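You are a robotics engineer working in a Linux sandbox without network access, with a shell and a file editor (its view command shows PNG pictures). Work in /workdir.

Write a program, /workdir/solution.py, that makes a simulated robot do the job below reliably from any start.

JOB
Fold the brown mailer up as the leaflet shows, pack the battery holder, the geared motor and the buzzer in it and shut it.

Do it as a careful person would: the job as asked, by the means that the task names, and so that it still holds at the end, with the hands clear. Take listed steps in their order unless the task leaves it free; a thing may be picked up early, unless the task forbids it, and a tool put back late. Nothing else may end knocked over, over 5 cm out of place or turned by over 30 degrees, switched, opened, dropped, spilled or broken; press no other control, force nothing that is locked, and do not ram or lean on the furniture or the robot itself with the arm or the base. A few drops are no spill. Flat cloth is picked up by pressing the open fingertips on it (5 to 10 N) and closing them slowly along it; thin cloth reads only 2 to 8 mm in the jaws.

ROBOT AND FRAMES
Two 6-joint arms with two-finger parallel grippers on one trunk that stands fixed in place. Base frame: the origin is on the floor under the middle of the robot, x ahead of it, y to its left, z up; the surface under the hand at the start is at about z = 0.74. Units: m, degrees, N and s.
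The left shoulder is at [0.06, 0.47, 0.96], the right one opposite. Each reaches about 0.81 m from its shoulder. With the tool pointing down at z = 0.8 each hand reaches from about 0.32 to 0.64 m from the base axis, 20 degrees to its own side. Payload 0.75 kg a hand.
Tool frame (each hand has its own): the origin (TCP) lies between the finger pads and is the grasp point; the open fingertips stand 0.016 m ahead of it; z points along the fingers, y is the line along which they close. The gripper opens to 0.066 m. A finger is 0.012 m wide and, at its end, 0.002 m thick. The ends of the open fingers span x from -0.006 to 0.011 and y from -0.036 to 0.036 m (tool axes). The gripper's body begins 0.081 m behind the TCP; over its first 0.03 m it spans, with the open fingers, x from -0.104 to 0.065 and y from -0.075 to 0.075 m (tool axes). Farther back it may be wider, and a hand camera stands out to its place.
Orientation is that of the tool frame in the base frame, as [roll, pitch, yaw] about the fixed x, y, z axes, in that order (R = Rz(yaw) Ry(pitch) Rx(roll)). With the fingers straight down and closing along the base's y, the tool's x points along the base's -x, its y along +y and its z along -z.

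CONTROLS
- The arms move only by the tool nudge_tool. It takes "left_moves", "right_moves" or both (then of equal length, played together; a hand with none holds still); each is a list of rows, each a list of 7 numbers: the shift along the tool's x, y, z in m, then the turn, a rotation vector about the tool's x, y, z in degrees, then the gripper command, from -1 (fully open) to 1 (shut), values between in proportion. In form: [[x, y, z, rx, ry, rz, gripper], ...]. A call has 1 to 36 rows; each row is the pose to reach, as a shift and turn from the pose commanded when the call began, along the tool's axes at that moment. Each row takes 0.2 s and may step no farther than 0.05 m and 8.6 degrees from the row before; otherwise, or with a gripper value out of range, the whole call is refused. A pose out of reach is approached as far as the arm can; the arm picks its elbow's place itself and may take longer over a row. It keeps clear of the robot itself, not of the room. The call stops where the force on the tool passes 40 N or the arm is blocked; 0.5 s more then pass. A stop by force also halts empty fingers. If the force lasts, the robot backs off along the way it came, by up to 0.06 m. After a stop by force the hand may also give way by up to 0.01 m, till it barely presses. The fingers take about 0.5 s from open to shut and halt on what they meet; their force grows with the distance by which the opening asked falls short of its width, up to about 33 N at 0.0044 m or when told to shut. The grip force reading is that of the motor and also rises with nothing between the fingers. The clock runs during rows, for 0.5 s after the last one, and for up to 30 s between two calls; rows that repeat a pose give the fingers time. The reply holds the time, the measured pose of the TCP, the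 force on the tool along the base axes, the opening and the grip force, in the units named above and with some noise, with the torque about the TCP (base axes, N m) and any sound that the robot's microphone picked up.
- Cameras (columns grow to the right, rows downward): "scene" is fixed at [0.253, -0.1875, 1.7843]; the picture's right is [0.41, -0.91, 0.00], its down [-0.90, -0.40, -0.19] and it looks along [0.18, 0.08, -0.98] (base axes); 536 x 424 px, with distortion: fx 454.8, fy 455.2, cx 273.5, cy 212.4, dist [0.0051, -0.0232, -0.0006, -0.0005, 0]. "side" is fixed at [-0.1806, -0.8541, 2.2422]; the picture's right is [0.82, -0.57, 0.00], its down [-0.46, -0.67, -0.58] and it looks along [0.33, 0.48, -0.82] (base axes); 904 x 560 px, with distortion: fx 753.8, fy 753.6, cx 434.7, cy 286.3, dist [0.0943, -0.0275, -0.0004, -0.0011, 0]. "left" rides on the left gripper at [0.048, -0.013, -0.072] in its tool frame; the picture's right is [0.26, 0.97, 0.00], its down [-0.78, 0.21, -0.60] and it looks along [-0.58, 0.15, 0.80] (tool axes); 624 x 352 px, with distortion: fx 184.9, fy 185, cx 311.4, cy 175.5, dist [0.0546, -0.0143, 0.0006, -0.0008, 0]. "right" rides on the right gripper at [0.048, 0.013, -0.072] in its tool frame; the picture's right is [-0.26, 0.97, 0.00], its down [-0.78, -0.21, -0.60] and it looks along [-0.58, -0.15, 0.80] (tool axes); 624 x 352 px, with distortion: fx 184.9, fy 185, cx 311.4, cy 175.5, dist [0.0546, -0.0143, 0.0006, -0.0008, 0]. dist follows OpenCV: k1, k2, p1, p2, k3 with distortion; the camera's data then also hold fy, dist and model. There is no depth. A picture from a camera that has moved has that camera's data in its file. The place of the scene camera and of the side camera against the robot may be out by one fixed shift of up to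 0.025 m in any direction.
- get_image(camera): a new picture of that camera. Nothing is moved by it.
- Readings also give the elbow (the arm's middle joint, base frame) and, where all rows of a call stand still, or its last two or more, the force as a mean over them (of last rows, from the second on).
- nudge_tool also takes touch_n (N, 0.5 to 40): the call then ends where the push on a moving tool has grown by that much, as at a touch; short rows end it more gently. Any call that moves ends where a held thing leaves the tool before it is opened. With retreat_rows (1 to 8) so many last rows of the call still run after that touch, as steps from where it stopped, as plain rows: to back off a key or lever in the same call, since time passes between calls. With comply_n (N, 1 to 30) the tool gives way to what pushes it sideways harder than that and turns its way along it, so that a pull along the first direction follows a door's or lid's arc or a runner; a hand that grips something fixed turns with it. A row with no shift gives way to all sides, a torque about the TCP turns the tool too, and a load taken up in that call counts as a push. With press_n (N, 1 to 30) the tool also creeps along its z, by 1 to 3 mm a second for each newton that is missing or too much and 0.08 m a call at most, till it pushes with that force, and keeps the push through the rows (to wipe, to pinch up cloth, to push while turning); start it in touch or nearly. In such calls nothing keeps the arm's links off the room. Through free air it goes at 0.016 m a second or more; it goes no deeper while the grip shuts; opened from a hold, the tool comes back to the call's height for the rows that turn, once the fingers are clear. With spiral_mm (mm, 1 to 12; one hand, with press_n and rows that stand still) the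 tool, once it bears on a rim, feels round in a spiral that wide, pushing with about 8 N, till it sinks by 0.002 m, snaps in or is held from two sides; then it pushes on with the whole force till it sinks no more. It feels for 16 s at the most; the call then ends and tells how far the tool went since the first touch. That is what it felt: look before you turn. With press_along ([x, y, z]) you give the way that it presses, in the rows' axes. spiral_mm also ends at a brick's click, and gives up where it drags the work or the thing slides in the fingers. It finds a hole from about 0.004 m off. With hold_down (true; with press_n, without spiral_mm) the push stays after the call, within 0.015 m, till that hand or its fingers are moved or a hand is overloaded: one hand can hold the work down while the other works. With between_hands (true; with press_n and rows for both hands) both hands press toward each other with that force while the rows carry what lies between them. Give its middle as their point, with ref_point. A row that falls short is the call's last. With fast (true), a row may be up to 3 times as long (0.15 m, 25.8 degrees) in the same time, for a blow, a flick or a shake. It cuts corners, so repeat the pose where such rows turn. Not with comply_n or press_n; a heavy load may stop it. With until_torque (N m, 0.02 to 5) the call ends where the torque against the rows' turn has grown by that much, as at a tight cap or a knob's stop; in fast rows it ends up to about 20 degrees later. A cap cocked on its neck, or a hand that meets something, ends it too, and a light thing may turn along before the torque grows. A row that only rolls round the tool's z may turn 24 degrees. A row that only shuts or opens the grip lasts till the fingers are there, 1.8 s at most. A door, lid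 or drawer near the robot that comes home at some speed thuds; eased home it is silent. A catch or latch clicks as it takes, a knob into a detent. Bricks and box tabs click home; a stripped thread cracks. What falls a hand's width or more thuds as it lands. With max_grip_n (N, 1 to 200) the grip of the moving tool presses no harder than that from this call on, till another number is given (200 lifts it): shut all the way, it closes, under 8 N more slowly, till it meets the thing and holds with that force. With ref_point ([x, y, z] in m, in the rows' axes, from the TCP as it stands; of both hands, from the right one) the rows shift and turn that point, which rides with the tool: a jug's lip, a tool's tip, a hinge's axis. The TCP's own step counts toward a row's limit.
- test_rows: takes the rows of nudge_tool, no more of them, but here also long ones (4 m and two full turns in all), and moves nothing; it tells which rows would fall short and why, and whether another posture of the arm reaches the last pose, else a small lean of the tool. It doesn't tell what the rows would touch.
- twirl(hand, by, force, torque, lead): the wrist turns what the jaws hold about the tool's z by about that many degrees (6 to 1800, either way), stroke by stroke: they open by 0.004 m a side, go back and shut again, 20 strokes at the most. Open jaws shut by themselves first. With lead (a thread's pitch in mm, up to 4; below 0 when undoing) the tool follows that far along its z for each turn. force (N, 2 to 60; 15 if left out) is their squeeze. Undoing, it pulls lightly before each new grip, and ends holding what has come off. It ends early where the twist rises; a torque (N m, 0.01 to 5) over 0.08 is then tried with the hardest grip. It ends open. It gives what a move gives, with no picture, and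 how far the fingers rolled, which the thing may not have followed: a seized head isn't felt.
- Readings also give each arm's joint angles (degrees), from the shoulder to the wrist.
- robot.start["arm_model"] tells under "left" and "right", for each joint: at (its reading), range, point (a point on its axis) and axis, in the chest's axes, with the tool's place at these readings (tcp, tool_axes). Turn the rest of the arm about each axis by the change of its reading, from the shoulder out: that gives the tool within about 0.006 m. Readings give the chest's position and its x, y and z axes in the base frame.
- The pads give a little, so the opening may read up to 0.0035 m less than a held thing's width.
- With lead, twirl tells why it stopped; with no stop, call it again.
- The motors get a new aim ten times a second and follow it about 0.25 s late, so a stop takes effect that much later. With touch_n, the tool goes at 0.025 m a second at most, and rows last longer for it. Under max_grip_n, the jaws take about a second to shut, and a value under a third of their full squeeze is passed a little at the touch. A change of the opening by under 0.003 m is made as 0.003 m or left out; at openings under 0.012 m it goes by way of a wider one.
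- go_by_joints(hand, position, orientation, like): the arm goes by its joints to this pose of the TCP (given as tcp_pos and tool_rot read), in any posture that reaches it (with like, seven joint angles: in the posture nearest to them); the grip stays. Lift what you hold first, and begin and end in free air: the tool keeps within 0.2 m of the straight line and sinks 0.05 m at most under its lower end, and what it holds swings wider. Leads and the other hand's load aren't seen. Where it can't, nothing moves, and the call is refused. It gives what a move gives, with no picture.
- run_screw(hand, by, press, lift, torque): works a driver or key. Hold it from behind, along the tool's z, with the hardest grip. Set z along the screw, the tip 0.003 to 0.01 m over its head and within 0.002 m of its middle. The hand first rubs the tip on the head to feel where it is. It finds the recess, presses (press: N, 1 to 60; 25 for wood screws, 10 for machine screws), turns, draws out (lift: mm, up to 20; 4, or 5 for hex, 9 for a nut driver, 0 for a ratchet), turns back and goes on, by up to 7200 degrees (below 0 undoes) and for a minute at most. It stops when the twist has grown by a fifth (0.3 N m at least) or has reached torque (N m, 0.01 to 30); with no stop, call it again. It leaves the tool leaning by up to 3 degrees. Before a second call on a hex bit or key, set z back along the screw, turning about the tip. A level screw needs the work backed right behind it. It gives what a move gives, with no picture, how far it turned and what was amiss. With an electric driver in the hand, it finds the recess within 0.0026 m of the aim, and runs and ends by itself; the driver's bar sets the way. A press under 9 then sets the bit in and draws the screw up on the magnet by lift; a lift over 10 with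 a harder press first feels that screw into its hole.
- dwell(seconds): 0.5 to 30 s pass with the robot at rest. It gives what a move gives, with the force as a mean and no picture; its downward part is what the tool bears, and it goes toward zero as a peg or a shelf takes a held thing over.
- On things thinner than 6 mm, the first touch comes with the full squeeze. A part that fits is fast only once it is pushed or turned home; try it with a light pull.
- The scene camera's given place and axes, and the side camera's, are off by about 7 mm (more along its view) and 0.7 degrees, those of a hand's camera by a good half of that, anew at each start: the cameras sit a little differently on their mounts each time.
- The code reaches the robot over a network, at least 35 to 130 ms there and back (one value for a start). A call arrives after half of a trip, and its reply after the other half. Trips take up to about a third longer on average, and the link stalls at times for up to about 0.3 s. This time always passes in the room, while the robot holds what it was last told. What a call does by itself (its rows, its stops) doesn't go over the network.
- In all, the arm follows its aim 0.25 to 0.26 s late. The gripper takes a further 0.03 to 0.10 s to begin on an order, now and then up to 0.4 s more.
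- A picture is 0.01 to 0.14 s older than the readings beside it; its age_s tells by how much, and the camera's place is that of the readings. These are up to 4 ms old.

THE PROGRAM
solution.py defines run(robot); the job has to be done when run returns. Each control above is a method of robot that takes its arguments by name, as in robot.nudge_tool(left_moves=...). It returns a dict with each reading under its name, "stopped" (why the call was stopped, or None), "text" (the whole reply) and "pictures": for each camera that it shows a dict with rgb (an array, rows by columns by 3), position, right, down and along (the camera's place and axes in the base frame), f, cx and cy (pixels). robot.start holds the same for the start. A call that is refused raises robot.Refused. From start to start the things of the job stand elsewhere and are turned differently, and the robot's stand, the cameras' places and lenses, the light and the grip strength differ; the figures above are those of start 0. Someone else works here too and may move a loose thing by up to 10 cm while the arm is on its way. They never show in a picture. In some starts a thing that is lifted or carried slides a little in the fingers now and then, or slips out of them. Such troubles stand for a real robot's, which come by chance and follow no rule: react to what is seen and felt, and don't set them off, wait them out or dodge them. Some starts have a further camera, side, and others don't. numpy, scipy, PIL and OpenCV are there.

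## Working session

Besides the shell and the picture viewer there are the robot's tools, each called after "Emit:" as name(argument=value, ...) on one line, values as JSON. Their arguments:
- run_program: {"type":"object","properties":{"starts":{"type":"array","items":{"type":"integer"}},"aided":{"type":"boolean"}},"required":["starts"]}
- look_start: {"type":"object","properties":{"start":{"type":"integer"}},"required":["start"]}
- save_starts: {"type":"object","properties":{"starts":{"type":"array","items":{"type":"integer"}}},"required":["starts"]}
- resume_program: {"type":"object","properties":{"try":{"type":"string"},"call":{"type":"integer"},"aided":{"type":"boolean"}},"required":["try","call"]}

Start 0 reads:
clock: 0.0
left_tcp_pos: [0.2855, -0.0278, 0.9744]
left_tool_rot: [179.0, -0.4, 179.7]
left_ft_force: [-0.3, 1.0, -0.4]
left_torque: [-0.08, -0.03, 0.0]
left_grip_width: 0.0659
left_finger_force: 0.0
left_joint angles: [65.6, 44.8, 0.0, 36.9, 0.0, 99.4, 65.3]
left_elbow: [0.165, 0.239, 1.1311]
right_tcp_pos: [0.3241, -0.4166, 1.061]
right_tool_rot: [-179.7, -0.8, -179.9]
right_ft_force: [-0.1, 0.8, -0.2]
right_torque: [0.01, -0.01, -0.02]
right_grip_width: 0.0659
right_finger_force: 0.0
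right_joint angles: [11.5, -16.4, 0.0, 107.1, -0.1, 90.2, 11.4]
right_elbow: [0.0331, -0.476, 1.2649]
chest position: [0.0002, 0.0001, 0.96]
chest axes: [[1.0, 0.0002, 0.0], [-0.0002, 1.0, 0.0], [0.0, 0.0, 1.0]]
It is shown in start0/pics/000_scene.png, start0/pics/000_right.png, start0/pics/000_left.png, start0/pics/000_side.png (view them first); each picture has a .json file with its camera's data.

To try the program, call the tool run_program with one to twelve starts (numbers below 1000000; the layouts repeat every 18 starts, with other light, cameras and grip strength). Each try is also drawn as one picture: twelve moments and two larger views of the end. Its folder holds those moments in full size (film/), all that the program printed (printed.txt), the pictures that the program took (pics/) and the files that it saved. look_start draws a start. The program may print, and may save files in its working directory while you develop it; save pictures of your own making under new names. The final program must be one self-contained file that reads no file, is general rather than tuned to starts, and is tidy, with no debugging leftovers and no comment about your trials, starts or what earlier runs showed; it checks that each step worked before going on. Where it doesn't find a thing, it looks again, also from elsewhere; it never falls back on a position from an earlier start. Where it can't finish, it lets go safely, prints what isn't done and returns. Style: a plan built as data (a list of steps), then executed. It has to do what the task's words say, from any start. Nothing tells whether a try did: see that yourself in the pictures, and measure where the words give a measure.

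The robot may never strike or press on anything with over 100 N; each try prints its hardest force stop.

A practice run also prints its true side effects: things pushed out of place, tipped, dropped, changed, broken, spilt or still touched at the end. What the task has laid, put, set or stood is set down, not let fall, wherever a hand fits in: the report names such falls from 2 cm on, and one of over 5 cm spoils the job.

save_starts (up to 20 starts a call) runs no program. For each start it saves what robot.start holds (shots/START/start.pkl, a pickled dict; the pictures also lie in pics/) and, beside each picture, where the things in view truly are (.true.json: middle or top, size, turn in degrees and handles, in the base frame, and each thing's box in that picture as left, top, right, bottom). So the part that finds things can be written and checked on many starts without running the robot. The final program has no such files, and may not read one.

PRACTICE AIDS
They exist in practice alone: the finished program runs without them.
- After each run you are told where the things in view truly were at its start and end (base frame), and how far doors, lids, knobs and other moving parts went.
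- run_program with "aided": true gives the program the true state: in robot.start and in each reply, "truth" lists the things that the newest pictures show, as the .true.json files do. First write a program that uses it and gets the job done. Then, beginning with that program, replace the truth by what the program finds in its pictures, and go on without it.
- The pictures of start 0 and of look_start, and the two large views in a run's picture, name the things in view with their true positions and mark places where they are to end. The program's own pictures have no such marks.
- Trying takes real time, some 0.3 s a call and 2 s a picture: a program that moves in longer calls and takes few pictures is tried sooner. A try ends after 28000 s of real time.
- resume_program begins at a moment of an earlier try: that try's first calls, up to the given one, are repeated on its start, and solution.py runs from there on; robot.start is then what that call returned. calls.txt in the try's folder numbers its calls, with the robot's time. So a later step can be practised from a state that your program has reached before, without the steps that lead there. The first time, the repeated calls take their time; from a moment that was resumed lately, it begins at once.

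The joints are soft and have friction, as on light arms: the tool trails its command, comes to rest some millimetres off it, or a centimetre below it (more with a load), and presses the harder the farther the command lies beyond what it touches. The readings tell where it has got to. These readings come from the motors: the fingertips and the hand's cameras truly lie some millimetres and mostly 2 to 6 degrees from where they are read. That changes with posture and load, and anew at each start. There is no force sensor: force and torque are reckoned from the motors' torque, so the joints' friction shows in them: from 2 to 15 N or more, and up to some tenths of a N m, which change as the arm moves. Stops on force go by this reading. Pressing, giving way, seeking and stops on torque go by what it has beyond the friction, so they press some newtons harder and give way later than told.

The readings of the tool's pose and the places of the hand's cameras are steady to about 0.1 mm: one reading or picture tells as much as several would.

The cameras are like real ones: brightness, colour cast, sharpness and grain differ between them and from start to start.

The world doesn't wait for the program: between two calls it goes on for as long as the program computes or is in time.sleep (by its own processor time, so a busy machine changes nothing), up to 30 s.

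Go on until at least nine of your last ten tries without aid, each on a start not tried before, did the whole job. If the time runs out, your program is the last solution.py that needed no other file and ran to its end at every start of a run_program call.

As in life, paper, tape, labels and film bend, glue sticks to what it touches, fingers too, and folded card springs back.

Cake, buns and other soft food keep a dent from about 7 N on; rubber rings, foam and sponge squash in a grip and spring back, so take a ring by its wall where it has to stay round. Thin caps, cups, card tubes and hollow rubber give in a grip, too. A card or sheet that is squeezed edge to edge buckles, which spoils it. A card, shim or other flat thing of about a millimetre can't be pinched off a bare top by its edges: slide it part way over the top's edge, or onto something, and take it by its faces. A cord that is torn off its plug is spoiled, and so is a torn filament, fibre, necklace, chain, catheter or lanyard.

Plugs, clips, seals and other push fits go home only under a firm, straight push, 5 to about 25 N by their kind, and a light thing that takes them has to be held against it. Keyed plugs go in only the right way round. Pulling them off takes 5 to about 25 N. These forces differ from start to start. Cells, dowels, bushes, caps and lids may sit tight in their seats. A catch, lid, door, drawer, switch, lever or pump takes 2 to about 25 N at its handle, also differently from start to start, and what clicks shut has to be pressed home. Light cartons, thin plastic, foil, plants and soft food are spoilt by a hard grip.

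```bash
cd /workdir; ls -laR . | head -60; for f in start0/pics/*.json; do echo $f; cat $f; echo; done
```

```text
.:
total 16
drwxr-xr-x  4 agent agent 4096 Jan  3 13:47 .
drwxr-xr-x 22 root  root  4096 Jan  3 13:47 ..
drwxr-xr-x  2 agent agent 4096 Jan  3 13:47 pics
drwxr-xr-x  3 agent agent 4096 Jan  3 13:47 start0

./pics:
total 8
drwxr-xr-x 2 agent agent 4096 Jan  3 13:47 .
drwxr-xr-x 4 agent agent 4096 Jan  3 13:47 ..

./start0:
total 12
drwxr-xr-x 3 agent agent 4096 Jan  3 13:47 .
drwxr-xr-x 4 agent agent 4096 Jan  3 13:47 ..
drwxr-xr-x 2 agent agent 4096 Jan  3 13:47 pics

./start0/pics:
total 1588
drwxr-xr-x 2 agent agent   4096 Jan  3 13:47 .
drwxr-xr-x 3 agent agent   4096 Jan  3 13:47 ..
-rw-r--r-- 1 agent agent    276 Jan  1  1970 000_left.json
-rw-r--r-- 1 agent agent 343428 Jan  1  1970 000_left.png
-rw-r--r-- 1 agent agent    277 Jan  1  1970 000_right.json
-rw-r--r-- 1 agent agent 302043 Jan  1  1970 000_right.png
-rw-r--r-- 1 agent agent    276 Jan  1  1970 000_scene.json
-rw-r--r-- 1 agent agent 314954 Jan  1  1970 000_scene.png
-rw-r--r-- 1 agent agent    278 Jan  1  1970 000_side.json
-rw-r--r-- 1 agent agent 637034 Jan  1  1970 000_side.png
start0/pics/000_left.json
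{"position": [0.2373, -0.0412, 1.048], "right": [-0.2521, 0.9675, 0.0195], "down": [0.7811, 0.1916, 0.5943], "along": [0.5712, 0.165, -0.8041], "f": 184.9, "cx": 311.4, "cy": 175.5, "fy": 185.0, "dist": [0.0546, -0.0143, 0.0006, -0.0008, 0], "model": "radial", "age_s": 0.086}
start0/pics/000_right.json
{"position": [0.2762, -0.4028, 1.1349], "right": [0.2536, 0.9673, -0.009], "down": [0.7849, -0.2003, 0.5864], "along": [0.5653, -0.1558, -0.81], "f": 184.9, "cx": 311.4, "cy": 175.5, "fy": 185.0, "dist": [0.0546, -0.0143, 0.0006, -0.0008, 0], "model": "radial", "age_s": 0.071}
start0/pics/000_scene.json
{"position": [0.253, -0.1875, 1.7843], "right": [0.4081, -0.9129, 0.0], "down": [-0.8956, -0.4004, -0.194], "along": [0.1771, 0.0792, -0.981], "f": 454.8, "cx": 273.5, "cy": 212.4, "fy": 455.2, "dist": [0.0051, -0.0232, -0.0006, -0.0005, 0], "model": "radial", "age_s": 0.063}
start0/pics/000_side.json
{"position": [-0.1806, -0.8541, 2.2422], "right": [0.8243, -0.5662, 0.0], "down": [-0.462, -0.6726, -0.5781], "along": [0.3273, 0.4765, -0.816], "f": 753.8, "cx": 434.7, "cy": 286.3, "fy": 753.6, "dist": [0.0943, -0.0275, -0.0004, -0.0011, 0], "model": "radial", "age_s": 0.081}
```

View /workdir/start0/pics/000_scene.png

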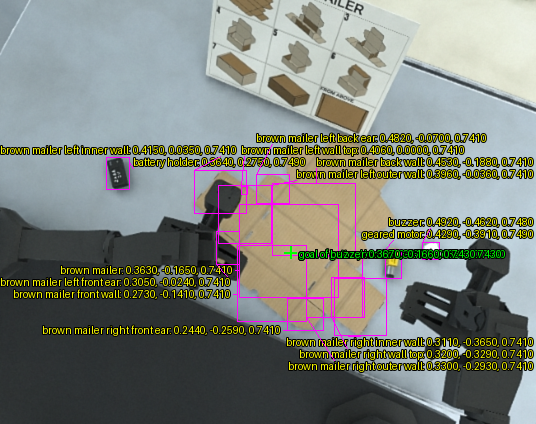

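View /workdir/start0/pics/000_side.png

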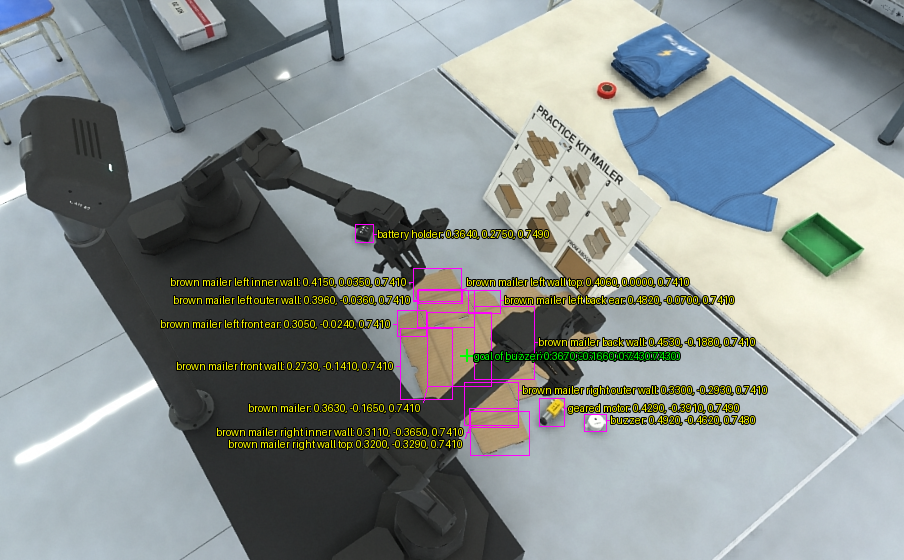

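View /workdir/start0/pics/000_left.png

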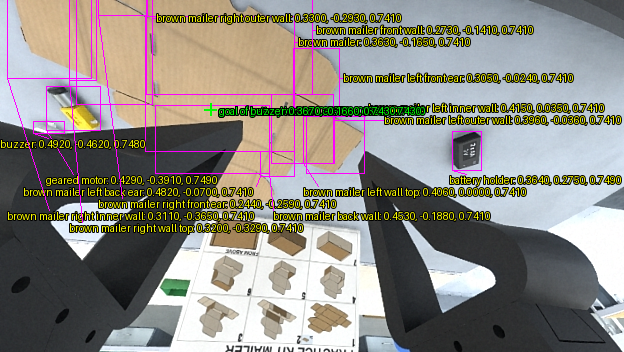

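View /workdir/start0/pics/000_right.png

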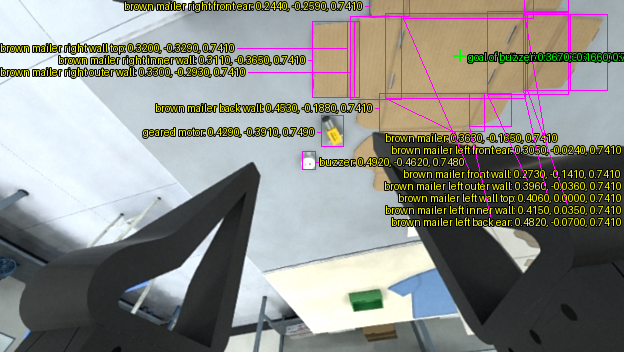

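Emit:
save_starts(starts=[0,1,2,3,4,5,6,7,8,9,10,11,12,13,14,15,16,17])

```text
shots/0: start.pkl, pics/000_scene.true.json, pics/000_right.true.json, pics/000_left.true.json, pics/000_side.true.json
shots/1: start.pkl, pics/000_scene.true.json, pics/000_right.true.json, pics/000_left.true.json, pics/000_side.true.json
shots/2: start.pkl, pics/000_scene.true.json, pics/000_right.true.json, pics/000_left.true.json, pics/000_side.true.json
shots/3: start.pkl, pics/000_scene.true.json, pics/000_right.true.json, pics/000_left.true.json, pics/000_side.true.json
shots/4: start.pkl, pics/000_scene.true.json, pics/000_right.true.json, pics/000_left.true.json, pics/000_side.true.json
shots/5: start.pkl, pics/000_scene.true.json, pics/000_right.true.json, pics/000_left.true.json, pics/000_side.true.json
shots/6: start.pkl, pics/000_scene.true.json, pics/000_right.true.json, pics/000_left.true.json, pics/000_side.true.json
shots/7: start.pkl, pics/000_scene.true.json, pics/000_right.true.json, pics/000_left.true.json, pics/000_side.true.json
shots/8: start.pkl, pics/000_scene.true.json, pics/000_right.true.json, pics/000_left.true.json, pics/000_side.true.json
shots/9: start.pkl, pics/000_scene.true.json, pics/000_right.true.json, pics/000_left.true.json, pics/000_side.true.json
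shots/10: start.pkl, pics/000_scene.true.json, pics/000_right.true.json, pics/000_left.true.json, pics/000_side.true.json
shots/11: start.pkl, pics/000_scene.true.json, pics/000_right.true.json, pics/000_left.true.json, pics/000_side.true.json
shots/12: start.pkl, pics/000_scene.true.json, pics/000_right.true.json, pics/000_left.true.json, pics/000_side.true.json
shots/13: start.pkl, pics/000_scene.true.json, pics/000_right.true.json, pics/000_left.true.json, pics/000_side.true.json
shots/14: start.pkl, pics/000_scene.true.json, pics/000_right.true.json, pics/000_left.true.json, pics/000_side.true.json
shots/15: start.pkl, pics/000_scene.true.json, pics/000_right.true.json, pics/000_left.true.json, pics/000_side.true.json
shots/16: start.pkl, pics/000_scene.true.json, pics/000_right.true.json, pics/000_left.true.json, pics/000_side.true.json
shots/17: start.pkl, pics/000_scene.true.json, pics/000_right.true.json, pics/000_left.true.json, pics/000_side.true.json
```

```bash
cd /workdir; nproc; free -g; python3 -c "import sys,numpy,scipy,cv2,PIL;print(sys.version,numpy.__version__,scipy.__version__,cv2.__version__,PIL.__version__)"; pip list 2>/dev/null | head -60
```

```text
2
               total        used        free      shared  buff/cache   available
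Mem:               3           0           3           0           0           3
Swap:              0           0           0
3.13.15 (main, Aug  5 2026, 12:25:43) [GCC 15.3.0] 2.3.5 1.16.1 4.12.0 12.3.0
```

```bash
cd /workdir; ls shots/0 shots/0/pics; cat shots/0/pics/000_scene.true.json; echo; python3 -c "
import pickle
d=pickle.load(open('shots/0/start.pkl','rb'))
for k,v in d.items():
    if k=='pictures':
        for c,p in v.items(): print(c,{a:(b.shape if a=='rgb' else b) for a,b in p.items()})
    else: print(k,':',v)
"
```

```text
shots/0:
pics
start.pkl

shots/0/pics:
000_left.json
000_left.png
000_left.true.json
000_right.json
000_right.png
000_right.true.json
000_scene.json
000_scene.png
000_scene.true.json
000_side.json
000_side.png
000_side.true.json
{"time_s": 0.0, "things": [{"name": "brown mailer", "centre": [0.363, -0.165, 0.741], "size": [0.196, 0.118, 0.003], "yaw": -105.0, "tilt": 0, "foot_top_z": [0.74, 0.743], "box": [239, 204, 338, 297]}, {"name": "battery holder", "centre": [0.364, 0.275, 0.749], "size": [0.068, 0.034, 0.018], "yaw": 40.0, "tilt": 0, "foot_top_z": [0.74, 0.758], "box": [106, 157, 129, 189]}, {"name": "brown mailer inside", "top": [0.367, -0.166, 0.743], "size": [0.152, 0.091], "yaw": -105.0}, {"name": "geared motor", "centre": [0.429, -0.391, 0.749], "size": [0.065, 0.034, 0.019], "yaw": -167.0, "tilt": 0, "foot_top_z": [0.74, 0.759], "box": [385, 249, 401, 278]}, {"name": "buzzer", "centre": [0.492, -0.462, 0.748], "size": [0.048, 0.033, 0.017], "yaw": -21.0, "tilt": 0, "foot_top_z": [0.74, 0.757], "box": [422, 242, 439, 259]}, {"name": "brown mailer left front ear", "centre": [0.305, -0.024, 0.741], "handles": [[0.314, -0.005, 0.741]], "moves": "turns", "axis": [0.97, -0.25, 0.0], "pivot": [0.296, -0.049, 0.741], "now": -0.0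, "shut_open": [90.0, 0.0], "box": [216, 231, 239, 264]}, {"name": "brown mailer front wall", "centre": [0.273, -0.141, 0.741], "moves": "turns", "axis": [0.25, 0.97, 0.0], "pivot": [0.306, -0.15, 0.741], "now": 0.0, "shut_open": [90.0, 0.0], "box": [237, 245, 306, 321]}, {"name": "brown mailer left outer wall", "centre": [0.396, -0.036, 0.741], "moves": "turns", "axis": [0.97, -0.25, 0.0], "pivot": [0.388, -0.069, 0.741], "now": -0.0, "shut_open": [90.0, 0.0], "box": [218, 185, 271, 243]}, {"name": "brown mailer left wall top", "centre": [0.406, 0.0, 0.741], "moves": "turns", "axis": [0.97, -0.25, 0.0], "pivot": [0.405, -0.004, 0.741], "now": 0.0, "shut_open": [90.0, 0.0], "box": [241, 186, 247, 194]}, {"name": "brown mailer left inner wall", "centre": [0.415, 0.035, 0.741], "handles": [[0.421, 0.06, 0.741]], "moves": "turns", "axis": [0.97, -0.25, 0.0], "pivot": [0.406, 0.003, 0.741], "now": 0.0, "shut_open": [90.0, 0.0], "box": [194, 170, 246, 213]}, {"name": "brown mailer left back ear", "centre": [0.482, -0.07, 0.741], "handles": [[0.483, -0.049, 0.741]], "moves": "turns", "axis": [0.97, -0.25, 0.0], "pivot": [0.477, -0.096, 0.741], "now": 0.0, "shut_open": [90.0, 0.0], "box": [256, 174, 289, 203]}, {"name": "brown mailer right front ear", "centre": [0.244, -0.259, 0.741], "handles": [[0.242, -0.28, 0.741]], "moves": "turns", "axis": [-0.97, 0.25, 0.0], "pivot": [0.248, -0.233, 0.741], "now": -0.0, "shut_open": [90.0, 0.0], "box": [287, 298, 323, 330]}, {"name": "brown mailer right inner wall", "centre": [0.311, -0.365, 0.741], "handles": [[0.304, -0.39, 0.741]], "moves": "turns", "axis": [-0.97, 0.25, 0.0], "pivot": [0.319, -0.332, 0.741], "now": 0.0, "shut_open": [90.0, 0.0], "box": [334, 278, 386, 335]}, {"name": "brown mailer back wall", "centre": [0.453, -0.188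, 0.741], "moves": "turns", "axis": [-0.25, -0.97, 0.0], "pivot": [0.42, -0.179, 0.741], "now": -0.0, "shut_open": [90.0, 0.0], "box": [272, 183, 355, 255]}, {"name": "brown mailer right wall top", "centre": [0.32, -0.329, 0.741], "moves": "turns", "axis": [-0.97, 0.25, 0.0], "pivot": [0.321, -0.326, 0.741], "now": 0.0, "shut_open": [90.0, 0.0], "box": [331, 277, 364, 317]}, {"name": "brown mailer right outer wall", "centre": [0.33, -0.293, 0.741], "moves": "turns", "axis": [-0.97, 0.25, 0.0], "pivot": [0.338, -0.26, 0.741], "now": -0.0, "shut_open": [90.0, 0.0], "box": [306, 256, 362, 317]}]}
stopped : None
text : clock: 0.0
left_tcp_pos: [0.2855, -0.0278, 0.9744]
left_tool_rot: [179.0, -0.4, 179.7]
left_ft_force: [-0.3, 1.0, -0.4]
left_torque: [-0.08, -0.03, 0.0]
left_grip_width: 0.0659
left_finger_force: 0.0
left_joint angles: [65.6, 44.8, 0.0, 36.9, 0.0, 99.4, 65.3]
left_elbow: [0.165, 0.239, 1.1311]
right_tcp_pos: [0.3241, -0.4166, 1.061]
right_tool_rot: [-179.7, -0.8, -179.9]
right_ft_force: [-0.1, 0.8, -0.2]
right_torque: [0.01, -0.01, -0.02]
right_grip_width: 0.0659
right_finger_force: 0.0
right_joint angles: [11.5, -16.4, 0.0, 107.1, -0.1, 90.2, 11.4]
right_elbow: [0.0331, -0.476, 1.2649]
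chest position: [0.0002, 0.0001, 0.96]
chest axes: [[1.0, 0.0002, 0.0], [-0.0002, 1.0, 0.0], [0.0, 0.0, 1.0]]
clock : 0.0
left_tcp_pos : [0.2855, -0.0278, 0.9744]
left_tool_rot : [179.0, -0.4, 179.7]
left_ft_force : [-0.3, 1.0, -0.4]
left_torque : [-0.08, -0.03, 0.0]
left_grip_width : 0.0659
left_finger_force : 0.0
left_joint angles : [65.6, 44.8, 0.0, 36.9, 0.0, 99.4, 65.3]
left_elbow : [0.165, 0.239, 1.1311]
right_tcp_pos : [0.3241, -0.4166, 1.061]
right_tool_rot : [-179.7, -0.8, -179.9]
right_ft_force : [-0.1, 0.8, -0.2]
right_torque : [0.01, -0.01, -0.02]
right_grip_width : 0.0659
right_finger_force : 0.0
right_joint angles : [11.5, -16.4, 0.0, 107.1, -0.1, 90.2, 11.4]
right_elbow : [0.0331, -0.476, 1.2649]
chest position : [0.0002, 0.0001, 0.96]
chest axes : [[1.0, 0.0002, 0.0], [-0.0002, 1.0, 0.0], [0.0, 0.0, 1.0]]
scene {'position': array([ 0.253 , -0.1875,  1.7843]), 'right': array([ 0.4081, -0.9129,  0.    ]), 'down': array([-0.8956, -0.4004, -0.194 ]), 'along': array([ 0.1771,  0.0792, -0.981 ]), 'f': 454.8, 'cx': 273.5, 'cy': 212.4, 'fy': 455.2, 'dist': array([ 0.0051, -0.0232, -0.0006, -0.0005,  0.    ]), 'model': 'radial', 'age_s': 0.063, 'rgb': (424, 536, 3)}
right {'position': array([ 0.2762, -0.4028,  1.1349]), 'right': array([ 0.2536,  0.9673, -0.009 ]), 'down': array([ 0.7849, -0.2003,  0.5864]), 'along': array([ 0.5653, -0.1558, -0.81  ]), 'f': 184.9, 'cx': 311.4, 'cy': 175.5, 'fy': 185.0, 'dist': array([ 0.0546, -0.0143,  0.0006, -0.0008,  0.    ]), 'model': 'radial', 'age_s': 0.071, 'rgb': (352, 624, 3)}
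left {'position': array([ 0.2373, -0.0412,  1.048 ]), 'right': array([-0.2521,  0.9675,  0.0195]), 'down': array([0.7811, 0.1916, 0.5943]), 'along': array([ 0.5712,  0.165 , -0.8041]), 'f': 184.9, 'cx': 311.4, 'cy': 175.5, 'fy': 185.0, 'dist': array([ 0.0546, -0.0143,  0.0006, -0.0008,  0.    ]), 'model': 'radial', 'age_s': 0.086, 'rgb': (352, 624, 3)}
side {'position': array([-0.1806, -0.8541,  2.2422]), 'right': array([ 0.8243, -0.5662,  0.    ]), 'down': array([-0.462 , -0.6726, -0.5781]), 'along': array([ 0.3273,  0.4765, -0.816 ]), 'f': 753.8, 'cx': 434.7, 'cy': 286.3, 'fy': 753.6, 'dist': array([ 0.0943, -0.0275, -0.0004, -0.0011,  0.    ]), 'model': 'radial', 'age_s': 0.081, 'rgb': (560, 904, 3)}
arm_model : {'left': {'at': [65.62, 44.79, 0.0, 36.92, 0.01, 99.44, 65.25], 'range': [[-175.0, 175.0], [-104.0, 70.0], [0.0, 0.0], [2.0, 178.0], [-175.0, 175.0], [-105.0, 126.0], [-175.0, 175.0]], 'point': [[0.06, 0.47, -0.0481], [0.06, 0.47, 0.0], [0.06, 0.47, 0.0], [0.1647, 0.239, 0.1709], [0.2464, 0.0587, 0.1998], [0.2873, -0.0314, 0.2142], [0.2864, -0.0295, 0.1095]], 'axis': [[0.0, 0.0, -1.0], [0.9108, 0.4128, 0.0], [0.0, 0.0, 0.0], [0.9108, 0.4128, 0.0], [-0.4085, 0.9013, -0.1442], [0.9108, 0.4128, -0.0001], [0.0084, -0.0182, 0.9998]], 'slides': [False, False, False, False, False, False, False], 'tcp': [0.2857, -0.0278, 0.0145], 'tool_axes': [[-1.0, 0.0055, 0.0077], [0.0056, 0.9998, 0.0182], [-0.0076, 0.0182, -0.9998]]}, 'right': {'at': [11.54, -16.4, 0.0, 107.11, -0.14, 90.19, 11.43], 'range': [[-175.0, 175.0], [-104.0, 70.0], [0.0, 0.0], [2.0, 178.0], [-175.0, 175.0], [-105.0, 126.0], [-175.0, 175.0]], 'point': [[0.06, -0.47, -0.048], [0.06, -0.47, 0.0], [0.06, -0.47, 0.0], [0.033, -0.4755, 0.3046], [0.2289, -0.4355, 0.3021], [0.3269, -0.4155, 0.3009], [0.3253, -0.4161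, 0.1962]], 'axis': [[0.0, 0.0, 1.0], [-0.2, 0.9798, 0.0], [0.0, 0.0, 0.0], [-0.2, 0.9798, 0.0], [0.9797, 0.2, -0.0124], [-0.2, 0.9798, -0.0024], [-0.0148, -0.0054, -0.9999]], 'slides': [False, False, False, False, False, False, False], 'tcp': [0.324, -0.4166, 0.1012], 'tool_axes': [[-0.9999, -0.001, 0.014], [-0.0011, 1.0, -0.0054], [-0.014, -0.0054, -0.9999]]}}
```

```bash
cd /workdir; cat > /tmp/m.py <<'E'
import pickle,json,numpy as np,cv2
ims=[]
for s in range(18):
    d=pickle.load(open(f'shots/{s}/start.pkl','rb'))
    p=d['pictures']
    th={}
    for c in p:
        for t in json.load(open(f'shots/{s}/pics/000_{c}.true.json'))['things']: th[t['name']]=t
    print(s,list(p),p['scene']['position'],p['scene']['along'],p['scene']['rgb'].shape,p['scene']['f'],p['left']['rgb'].shape,p['left']['f'])
    for n,t in th.items():
        if 'size' in t: print('    ',n,t.get('centre',t.get('top')),t['size'],t['yaw'])
    print('    ',d['left_tcp_pos'],d['right_tcp_pos'],d['chest position'], d['arm_model']['left']['point'][1],d['arm_model']['right']['point'][1])
    ims.append(cv2.resize(p['scene']['rgb'],(536,424)))
for k in range(3):
    cv2.imwrite(f'/tmp/sc{k}.png',np.vstack([np.hstack(ims[k*6:k*6+3]),np.hstack(ims[k*6+3:k*6+6])])[...,::-1])
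E
python3 /tmp/m.py
```

```text
0 ['scene', 'right', 'left', 'side'] [ 0.253  -0.1875  1.7843] [ 0.1771  0.0792 -0.981 ] (424, 536, 3) 454.8 (352, 624, 3) 184.9
     brown mailer [0.363, -0.165, 0.741] [0.196, 0.118, 0.003] -105.0
     battery holder [0.364, 0.275, 0.749] [0.068, 0.034, 0.018] 40.0
     brown mailer inside [0.367, -0.166, 0.743] [0.152, 0.091] -105.0
     geared motor [0.429, -0.391, 0.749] [0.065, 0.034, 0.019] -167.0
     buzzer [0.492, -0.462, 0.748] [0.048, 0.033, 0.017] -21.0
     [0.2855, -0.0278, 0.9744] [0.3241, -0.4166, 1.061] [0.0002, 0.0001, 0.96] [0.06, 0.47, 0.0] [0.06, -0.47, 0.0]
1 ['scene', 'right', 'left', 'side'] [2.2520e-01 3.0000e-04 1.7147e+00] [ 0.2251 -0.1523 -0.9624] (424, 536, 3) 397.4 (352, 624, 3) 184.9
     brown mailer [0.433, -0.152, 0.741] [0.196, 0.118, 0.003] -132.0
     battery holder [0.513, 0.189, 0.749] [0.068, 0.034, 0.018] 51.0
     brown mailer inside [0.436, -0.155, 0.743] [0.152, 0.091] -132.0
     geared motor [0.265, -0.38, 0.749] [0.065, 0.034, 0.019] -34.0
     buzzer [0.426, -0.444, 0.748] [0.048, 0.033, 0.017] 134.0
     [0.2871, -0.01, 0.9981] [0.3877, -0.3833, 1.0682] [0.0001, 0.0001, 0.9599] [0.06, 0.47, 0.0] [0.06, -0.47, 0.0]
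2 ['scene', 'right', 'left', 'side'] [ 0.192  -0.2605  1.765 ] [ 0.2029  0.0213 -0.979 ] (424, 536, 3) 381.4 (352, 624, 3) 184.9
     brown mailer [0.313, -0.122, 0.741] [0.196, 0.118, 0.003] -86.0
     battery holder [0.471, 0.183, 0.749] [0.068, 0.034, 0.018] 49.0
     brown mailer inside [0.317, -0.122, 0.743] [0.152, 0.091] -86.0
     geared motor [0.493, -0.514, 0.749] [0.065, 0.034, 0.019] -24.0
     buzzer [0.276, -0.432, 0.748] [0.048, 0.033, 0.017] -98.0
     [0.2867, -0.0182, 0.9435] [0.3224, -0.4106, 1.0556] [0.0002, 0.0001, 0.9603] [0.06, 0.47, 0.0] [0.06, -0.47, 0.0]
3 ['scene', 'right', 'left', 'side'] [0.0065 0.138  2.1192] [ 0.2204 -0.1322 -0.9664] (424, 536, 3) 568.3 (352, 624, 3) 184.9
     brown mailer [0.284, 0.008, 0.741] [0.196, 0.118, 0.003] -112.0
     battery holder [0.346, 0.39, 0.749] [0.068, 0.034, 0.018] 79.0
     brown mailer inside [0.288, 0.006, 0.743] [0.152, 0.091] -112.0
     geared motor [0.382, -0.286, 0.749] [0.065, 0.034, 0.019] 140.0
     buzzer [0.38, -0.401, 0.748] [0.048, 0.033, 0.017] 24.0
     [0.3334, 0.1147, 1.0387] [0.3432, -0.238, 1.0421] [0.0001, -0.0001, 0.96] [0.06, 0.47, 0.0] [0.06, -0.47, 0.0]
4 ['scene', 'right', 'left', 'side'] [ 0.2965 -0.3515  2.0373] [ 0.0728  0.3704 -0.926 ] (424, 536, 3) 556.6 (352, 624, 3) 184.9
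     brown mailer [0.419, 0.113, 0.741] [0.196, 0.118, 0.003] -49.0
     battery holder [0.301, 0.464, 0.749] [0.068, 0.034, 0.018] -82.0
     brown mailer inside [0.422, 0.115, 0.743] [0.152, 0.091] -49.0
     geared motor [0.551, -0.252, 0.749] [0.065, 0.034, 0.019] 146.0
     buzzer [0.48, -0.16, 0.748] [0.048, 0.033, 0.017] -127.0
     [0.3138, 0.1633, 1.0388] [0.3408, -0.0859, 0.9756] [-0.0001, 0.0, 0.9601] [0.06, 0.47, 0.0] [0.06, -0.47, 0.0]
5 ['scene', 'right', 'left', 'side'] [0.5052 0.0684 2.1237] [-0.1064 -0.0217 -0.9941] (424, 536, 3) 568.3 (352, 624, 3) 184.9
     brown mailer [0.351, 0.044, 0.741] [0.196, 0.118, 0.003] -70.0
     battery holder [0.271, 0.313, 0.749] [0.068, 0.034, 0.018] -135.0
     brown mailer inside [0.355, 0.045, 0.743] [0.152, 0.091] -70.0
     geared motor [0.678, -0.192, 0.749] [0.065, 0.034, 0.019] -45.0
     buzzer [0.479, -0.227, 0.748] [0.048, 0.033, 0.017] 157.0
     [0.3309, 0.1215, 1.0285] [0.3293, -0.1262, 1.0329] [0.0001, 0.0001, 0.96] [0.06, 0.47, 0.0] [0.06, -0.47, 0.0]
6 ['scene', 'right', 'left', 'side'] [ 0.1831 -0.31    1.7068] [ 0.2822  0.1708 -0.944 ] (424, 536, 3) 395.6 (352, 624, 3) 184.9
     brown mailer [0.327, -0.151, 0.741] [0.196, 0.118, 0.003] -98.0
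     battery holder [0.525, 0.182, 0.749] [0.068, 0.034, 0.018] 152.0
     brown mailer inside [0.331, -0.151, 0.743] [0.152, 0.091] -98.0
     geared motor [0.515, -0.427, 0.749] [0.065, 0.034, 0.019] -128.0
     buzzer [0.421, -0.444, 0.748] [0.048, 0.033, 0.017] 82.0
     [0.287, -0.0061, 0.9435] [0.3228, -0.3286, 0.9876] [0.0002, -0.0002, 0.96] [0.06, 0.47, 0.0] [0.06, -0.47, 0.0]
7 ['scene', 'right', 'left', 'side'] [ 0.2314 -0.009   1.8008] [ 0.1284  0.0531 -0.9903] (424, 536, 3) 446.0 (352, 624, 3) 184.9
     brown mailer [0.338, -0.105, 0.741] [0.196, 0.118, 0.003] -65.0
     battery holder [0.227, 0.262, 0.749] [0.068, 0.034, 0.018] -156.0
     brown mailer inside [0.341, -0.104, 0.743] [0.152, 0.091] -65.0
     geared motor [0.56, -0.345, 0.749] [0.065, 0.034, 0.019] -164.0
     buzzer [0.645, -0.169, 0.748] [0.048, 0.033, 0.017] -100.0
     [0.3404, 0.0897, 0.9891] [0.3785, -0.2536, 1.0578] [0.0001, -0.0001, 0.9599] [0.06, 0.47, 0.0] [0.06, -0.47, 0.0]
8 ['scene', 'right', 'left', 'side'] [ 0.1361 -0.3294  1.7183] [ 0.2485  0.2892 -0.9244] (424, 536, 3) 435.5 (352, 624, 3) 184.9
     brown mailer [0.276, -0.107, 0.741] [0.196, 0.118, 0.003] -81.0
     battery holder [0.455, 0.23, 0.749] [0.068, 0.034, 0.018] -111.0
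     brown mailer inside [0.28, -0.106, 0.743] [0.152, 0.091] -81.0
     geared motor [0.305, -0.426, 0.749] [0.065, 0.034, 0.019] -49.0
     buzzer [0.5, -0.326, 0.748] [0.048, 0.033, 0.017] -13.0
     [0.2866, -0.0145, 0.943] [0.3824, -0.437, 0.9702] [0.0, 0.0001, 0.9601] [0.06, 0.47, 0.0] [0.06, -0.47, 0.0]
9 ['scene', 'right', 'left', 'side'] [ 0.1909 -0.0785  1.8515] [ 0.0176 -0.0049 -0.9998] (424, 536, 3) 358.8 (352, 624, 3) 184.9
     brown mailer [0.317, -0.12, 0.741] [0.196, 0.118, 0.003] -50.0
     battery holder [0.253, 0.386, 0.749] [0.068, 0.034, 0.018] -73.0
     brown mailer inside [0.32, -0.117, 0.743] [0.152, 0.091] -50.0
     geared motor [0.357, -0.372, 0.749] [0.065, 0.034, 0.019] -142.0
     buzzer [0.256, -0.415, 0.748] [0.048, 0.033, 0.017] 118.0
     [0.3523, -0.0006, 0.9834] [0.3012, -0.3705, 1.0249] [0.0, 0.0, 0.9601] [0.06, 0.47, 0.0] [0.06, -0.47, 0.0]
10 ['scene', 'right', 'left', 'side'] [ 0.0296 -0.1134  1.7004] [ 0.3298 -0.0387 -0.9432] (424, 536, 3) 461.6 (352, 624, 3) 184.9
     brown mailer [0.271, -0.103, 0.741] [0.196, 0.118, 0.003] -106.0
     battery holder [0.497, 0.196, 0.749] [0.068, 0.034, 0.018] 117.0
     brown mailer inside [0.275, -0.104, 0.743] [0.152, 0.091] -106.0
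     geared motor [0.366, -0.358, 0.749] [0.065, 0.034, 0.019] 90.0
     buzzer [0.39, -0.477, 0.748] [0.048, 0.033, 0.017] -109.0
     [0.2853, -0.034, 0.9703] [0.3269, -0.4018, 0.9844] [-0.0001, 0.0002, 0.9601] [0.06, 0.47, 0.0] [0.06, -0.47, 0.0]
11 ['scene', 'right', 'left', 'side'] [ 0.114  -0.2775  1.7815] [ 0.1228  0.2112 -0.9697] (424, 536, 3) 401.9 (352, 624, 3) 184.9
     brown mailer [0.316, -0.016, 0.741] [0.196, 0.118, 0.003] -108.0
     battery holder [0.274, 0.261, 0.749] [0.068, 0.034, 0.018] -117.0
     brown mailer inside [0.319, -0.017, 0.743] [0.152, 0.091] -108.0
     geared motor [0.4, -0.482, 0.749] [0.065, 0.034, 0.019] 80.0
     buzzer [0.298, -0.392, 0.748] [0.048, 0.033, 0.017] 138.0
     [0.2884, 0.0027, 1.0607] [0.4098, -0.4307, 0.9868] [-0.0001, 0.0002, 0.96] [0.06, 0.47, 0.0] [0.06, -0.47, 0.0]
12 ['scene', 'right', 'left', 'side'] [ 0.1872 -0.2081  2.0684] [ 0.1048  0.1851 -0.9771] (424, 536, 3) 553.6 (352, 624, 3) 184.9
     brown mailer [0.302, 0.067, 0.741] [0.196, 0.118, 0.003] -85.0
     battery holder [0.301, 0.384, 0.749] [0.068, 0.034, 0.018] 57.0
     brown mailer inside [0.306, 0.067, 0.743] [0.152, 0.091] -85.0
     geared motor [0.465, -0.289, 0.749] [0.065, 0.034, 0.019] 116.0
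     buzzer [0.392, -0.22, 0.748] [0.048, 0.033, 0.017] 49.0
     [0.2703, 0.1025, 1.0649] [0.3293, -0.1244, 1.0071] [-0.0, -0.0, 0.9599] [0.06, 0.47, 0.0] [0.06, -0.47, 0.0]
13 ['scene', 'right', 'left', 'side'] [ 0.2505 -0.0364  1.7475] [ 0.1259 -0.1247 -0.9842] (424, 536, 3) 387.0 (352, 624, 3) 184.9
     brown mailer [0.346, -0.171, 0.741] [0.196, 0.118, 0.003] -101.0
     battery holder [0.509, 0.198, 0.749] [0.068, 0.034, 0.018] 169.0
     brown mailer inside [0.35, -0.172, 0.743] [0.152, 0.091] -101.0
     geared motor [0.469, -0.433, 0.749] [0.065, 0.034, 0.019] 79.0
     buzzer [0.387, -0.52, 0.748] [0.048, 0.033, 0.017] 97.0
     [0.2837, -0.0422, 0.9432] [0.3444, -0.4738, 0.9968] [0.0002, -0.0, 0.9601] [0.06, 0.47, 0.0] [0.06, -0.47, 0.0]
14 ['scene', 'right', 'left', 'side'] [0.1943 0.0268 1.7762] [ 0.1867 -0.0257 -0.9821] (424, 536, 3) 466.7 (352, 624, 3) 184.9
     brown mailer [0.309, -0.025, 0.741] [0.196, 0.118, 0.003] -104.0
     battery holder [0.396, 0.338, 0.749] [0.068, 0.034, 0.018] 33.0
     brown mailer inside [0.313, -0.026, 0.743] [0.152, 0.091] -104.0
     geared motor [0.352, -0.459, 0.749] [0.065, 0.034, 0.019] 122.0
     buzzer [0.489, -0.262, 0.748] [0.048, 0.033, 0.017] 80.0
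     [0.3478, 0.0525, 0.9937] [0.3765, -0.2467, 1.0028] [-0.0001, -0.0001, 0.96] [0.06, 0.47, 0.0] [0.06, -0.47, 0.0]
15 ['scene', 'right', 'left', 'side'] [0.1666 0.106  1.734 ] [ 0.1988  0.0215 -0.9798] (424, 536, 3) 391.2 (352, 624, 3) 184.9
     brown mailer [0.344, 0.047, 0.741] [0.196, 0.118, 0.003] -45.0
     battery holder [0.252, 0.407, 0.749] [0.068, 0.034, 0.018] -169.0
     brown mailer inside [0.347, 0.05, 0.743] [0.152, 0.091] -45.0
     geared motor [0.602, -0.047, 0.749] [0.065, 0.034, 0.019] -83.0
     buzzer [0.614, -0.194, 0.748] [0.048, 0.033, 0.017] -165.0
     [0.3409, 0.2401, 0.9925] [0.3323, -0.1171, 1.0527] [-0.0001, -0.0, 0.96] [0.06, 0.47, 0.0] [0.06, -0.47, 0.0]
16 ['scene', 'right', 'left', 'side'] [ 0.0382 -0.0494  2.0839] [ 0.2858  0.018  -0.9581] (424, 536, 3) 568.3 (352, 624, 3) 184.9
     brown mailer [0.32, -0.094, 0.741] [0.196, 0.118, 0.003] -108.0
     battery holder [0.427, 0.283, 0.749] [0.068, 0.034, 0.018] -163.0
     brown mailer inside [0.323, -0.096, 0.743] [0.152, 0.091] -108.0
     geared motor [0.38, -0.404, 0.749] [0.065, 0.034, 0.019] -116.0
     buzzer [0.417, -0.324, 0.748] [0.048, 0.033, 0.017] 146.0
     [0.347, 0.0578, 1.0014] [0.3573, -0.2914, 1.0538] [0.0002, 0.0, 0.9598] [0.06, 0.47, 0.0] [0.06, -0.47, 0.0]
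17 ['scene', 'right', 'left', 'side'] [ 0.1304 -0.0498  1.7441] [ 0.2664  0.0824 -0.9603] (424, 536, 3) 501.9 (352, 624, 3) 184.9
     brown mailer [0.341, -0.014, 0.741] [0.196, 0.118, 0.003] -65.0
     battery holder [0.377, 0.341, 0.749] [0.068, 0.034, 0.018] -18.0
     brown mailer inside [0.344, -0.013, 0.743] [0.152, 0.091] -65.0
     geared motor [0.48, -0.381, 0.749] [0.065, 0.034, 0.019] 14.0
     buzzer [0.583, -0.15, 0.748] [0.048, 0.033, 0.017] -78.0
     [0.3395, 0.0951, 1.0106] [0.317, -0.1535, 1.039] [-0.0001, 0.0001, 0.9601] [0.06, 0.47, 0.0] [0.06, -0.47, 0.0]
```

View /tmp/sc0.png

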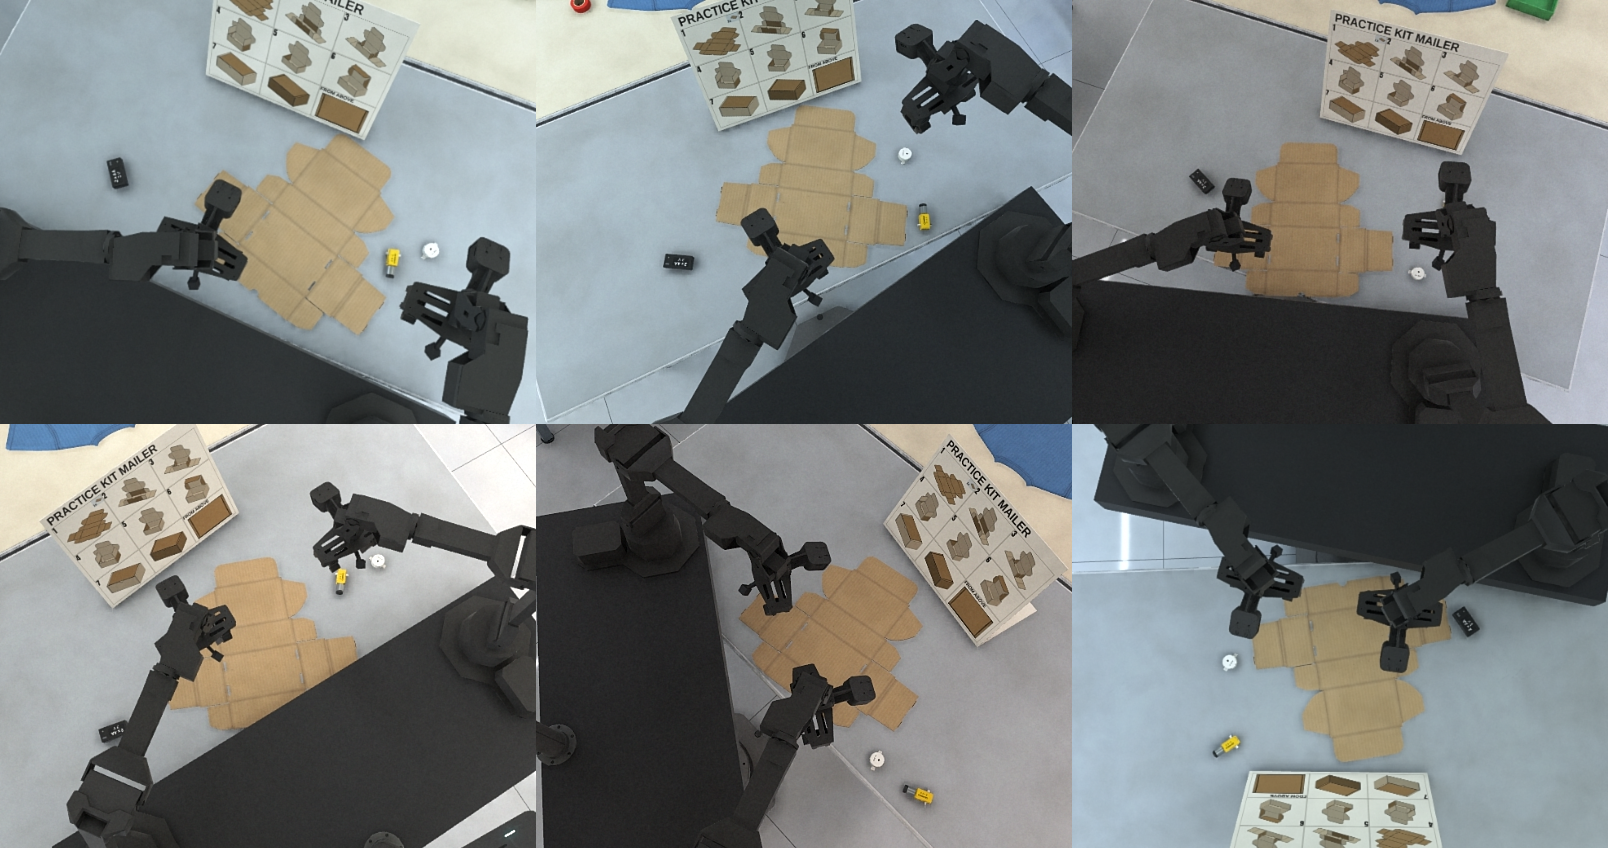

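View /tmp/sc1.png

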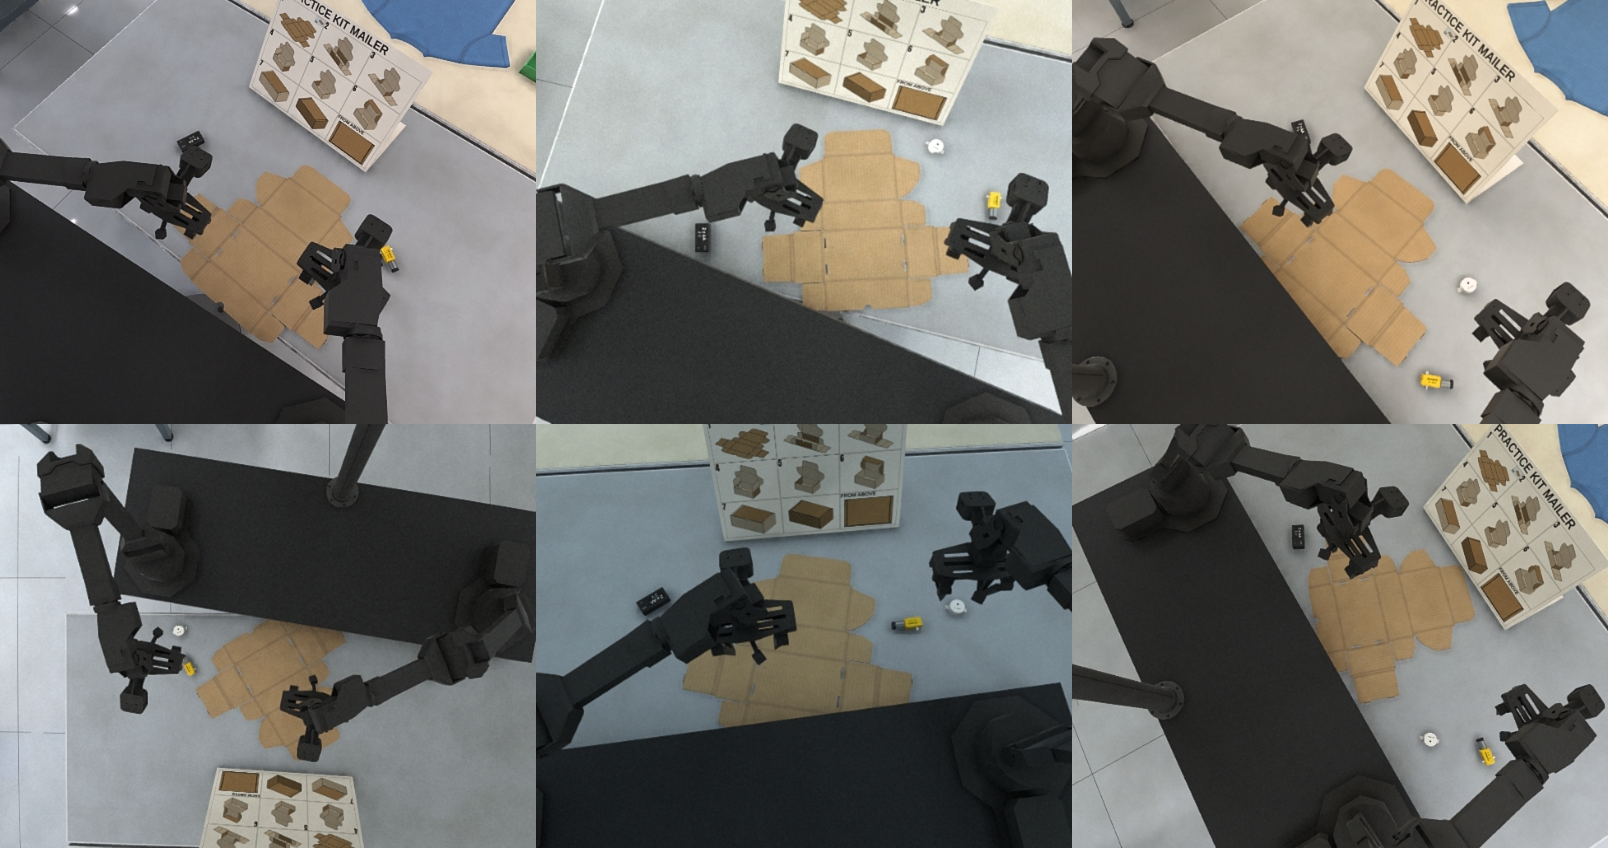

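View /tmp/sc2.png

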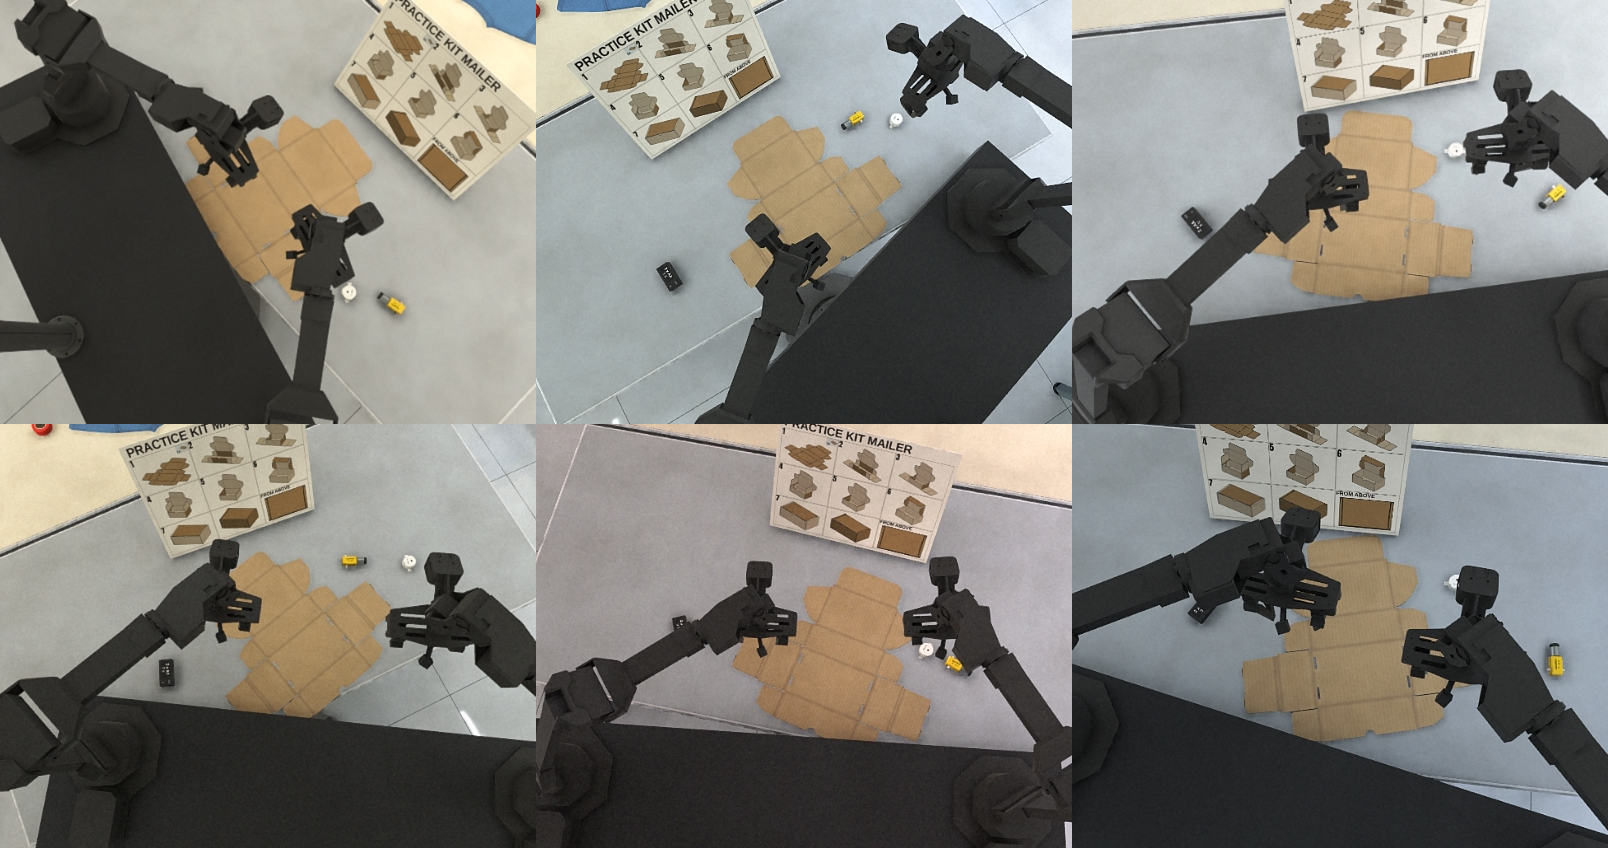

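```bash
cd /workdir; cat > /tmp/m.py <<'E'
import pickle,json,numpy as np,cv2
allt={}
for s in range(18):
    th={}
    for c in ['scene','left','right','side']:
        for t in json.load(open(f'shots/{s}/pics/000_{c}.true.json'))['things']: th[t['name']]=t
    m=th['brown mailer']; a=np.radians(m['yaw']); c0=np.array(m['centre'])
    ax=np.array(th['brown mailer front wall']['axis'])
    R=np.array([[np.cos(a),np.sin(a),0],[-np.sin(a),np.cos(a),0],[0,0,1]])
    for n,t in th.items():
        if 'pivot' in t:
            allt.setdefault(n,[]).append(np.r_[R@(np.array(t['centre'])-c0),R@(np.array(t['pivot'])-c0),R@np.array(t['axis']),(R@(np.array(t['handles'][0])-c0) if 'handles' in t else [0,0,0]),t['shut_open']])
        elif n not in allt: allt[n]=[]
np.set_printoptions(precision=4,suppress=True,linewidth=200)
for n,v in allt.items():
    print(n,len(v),np.mean(v,0) if v else '')
E
python3 /tmp/m.py
```

```text
Traceback (most recent call last):
  File "/tmp/m.py", line 8, in <module>
    ax=np.array(th['brown mailer front wall']['axis'])
                ~~^^^^^^^^^^^^^^^^^^^^^^^^^^^
KeyError: 'brown mailer front wall'
```

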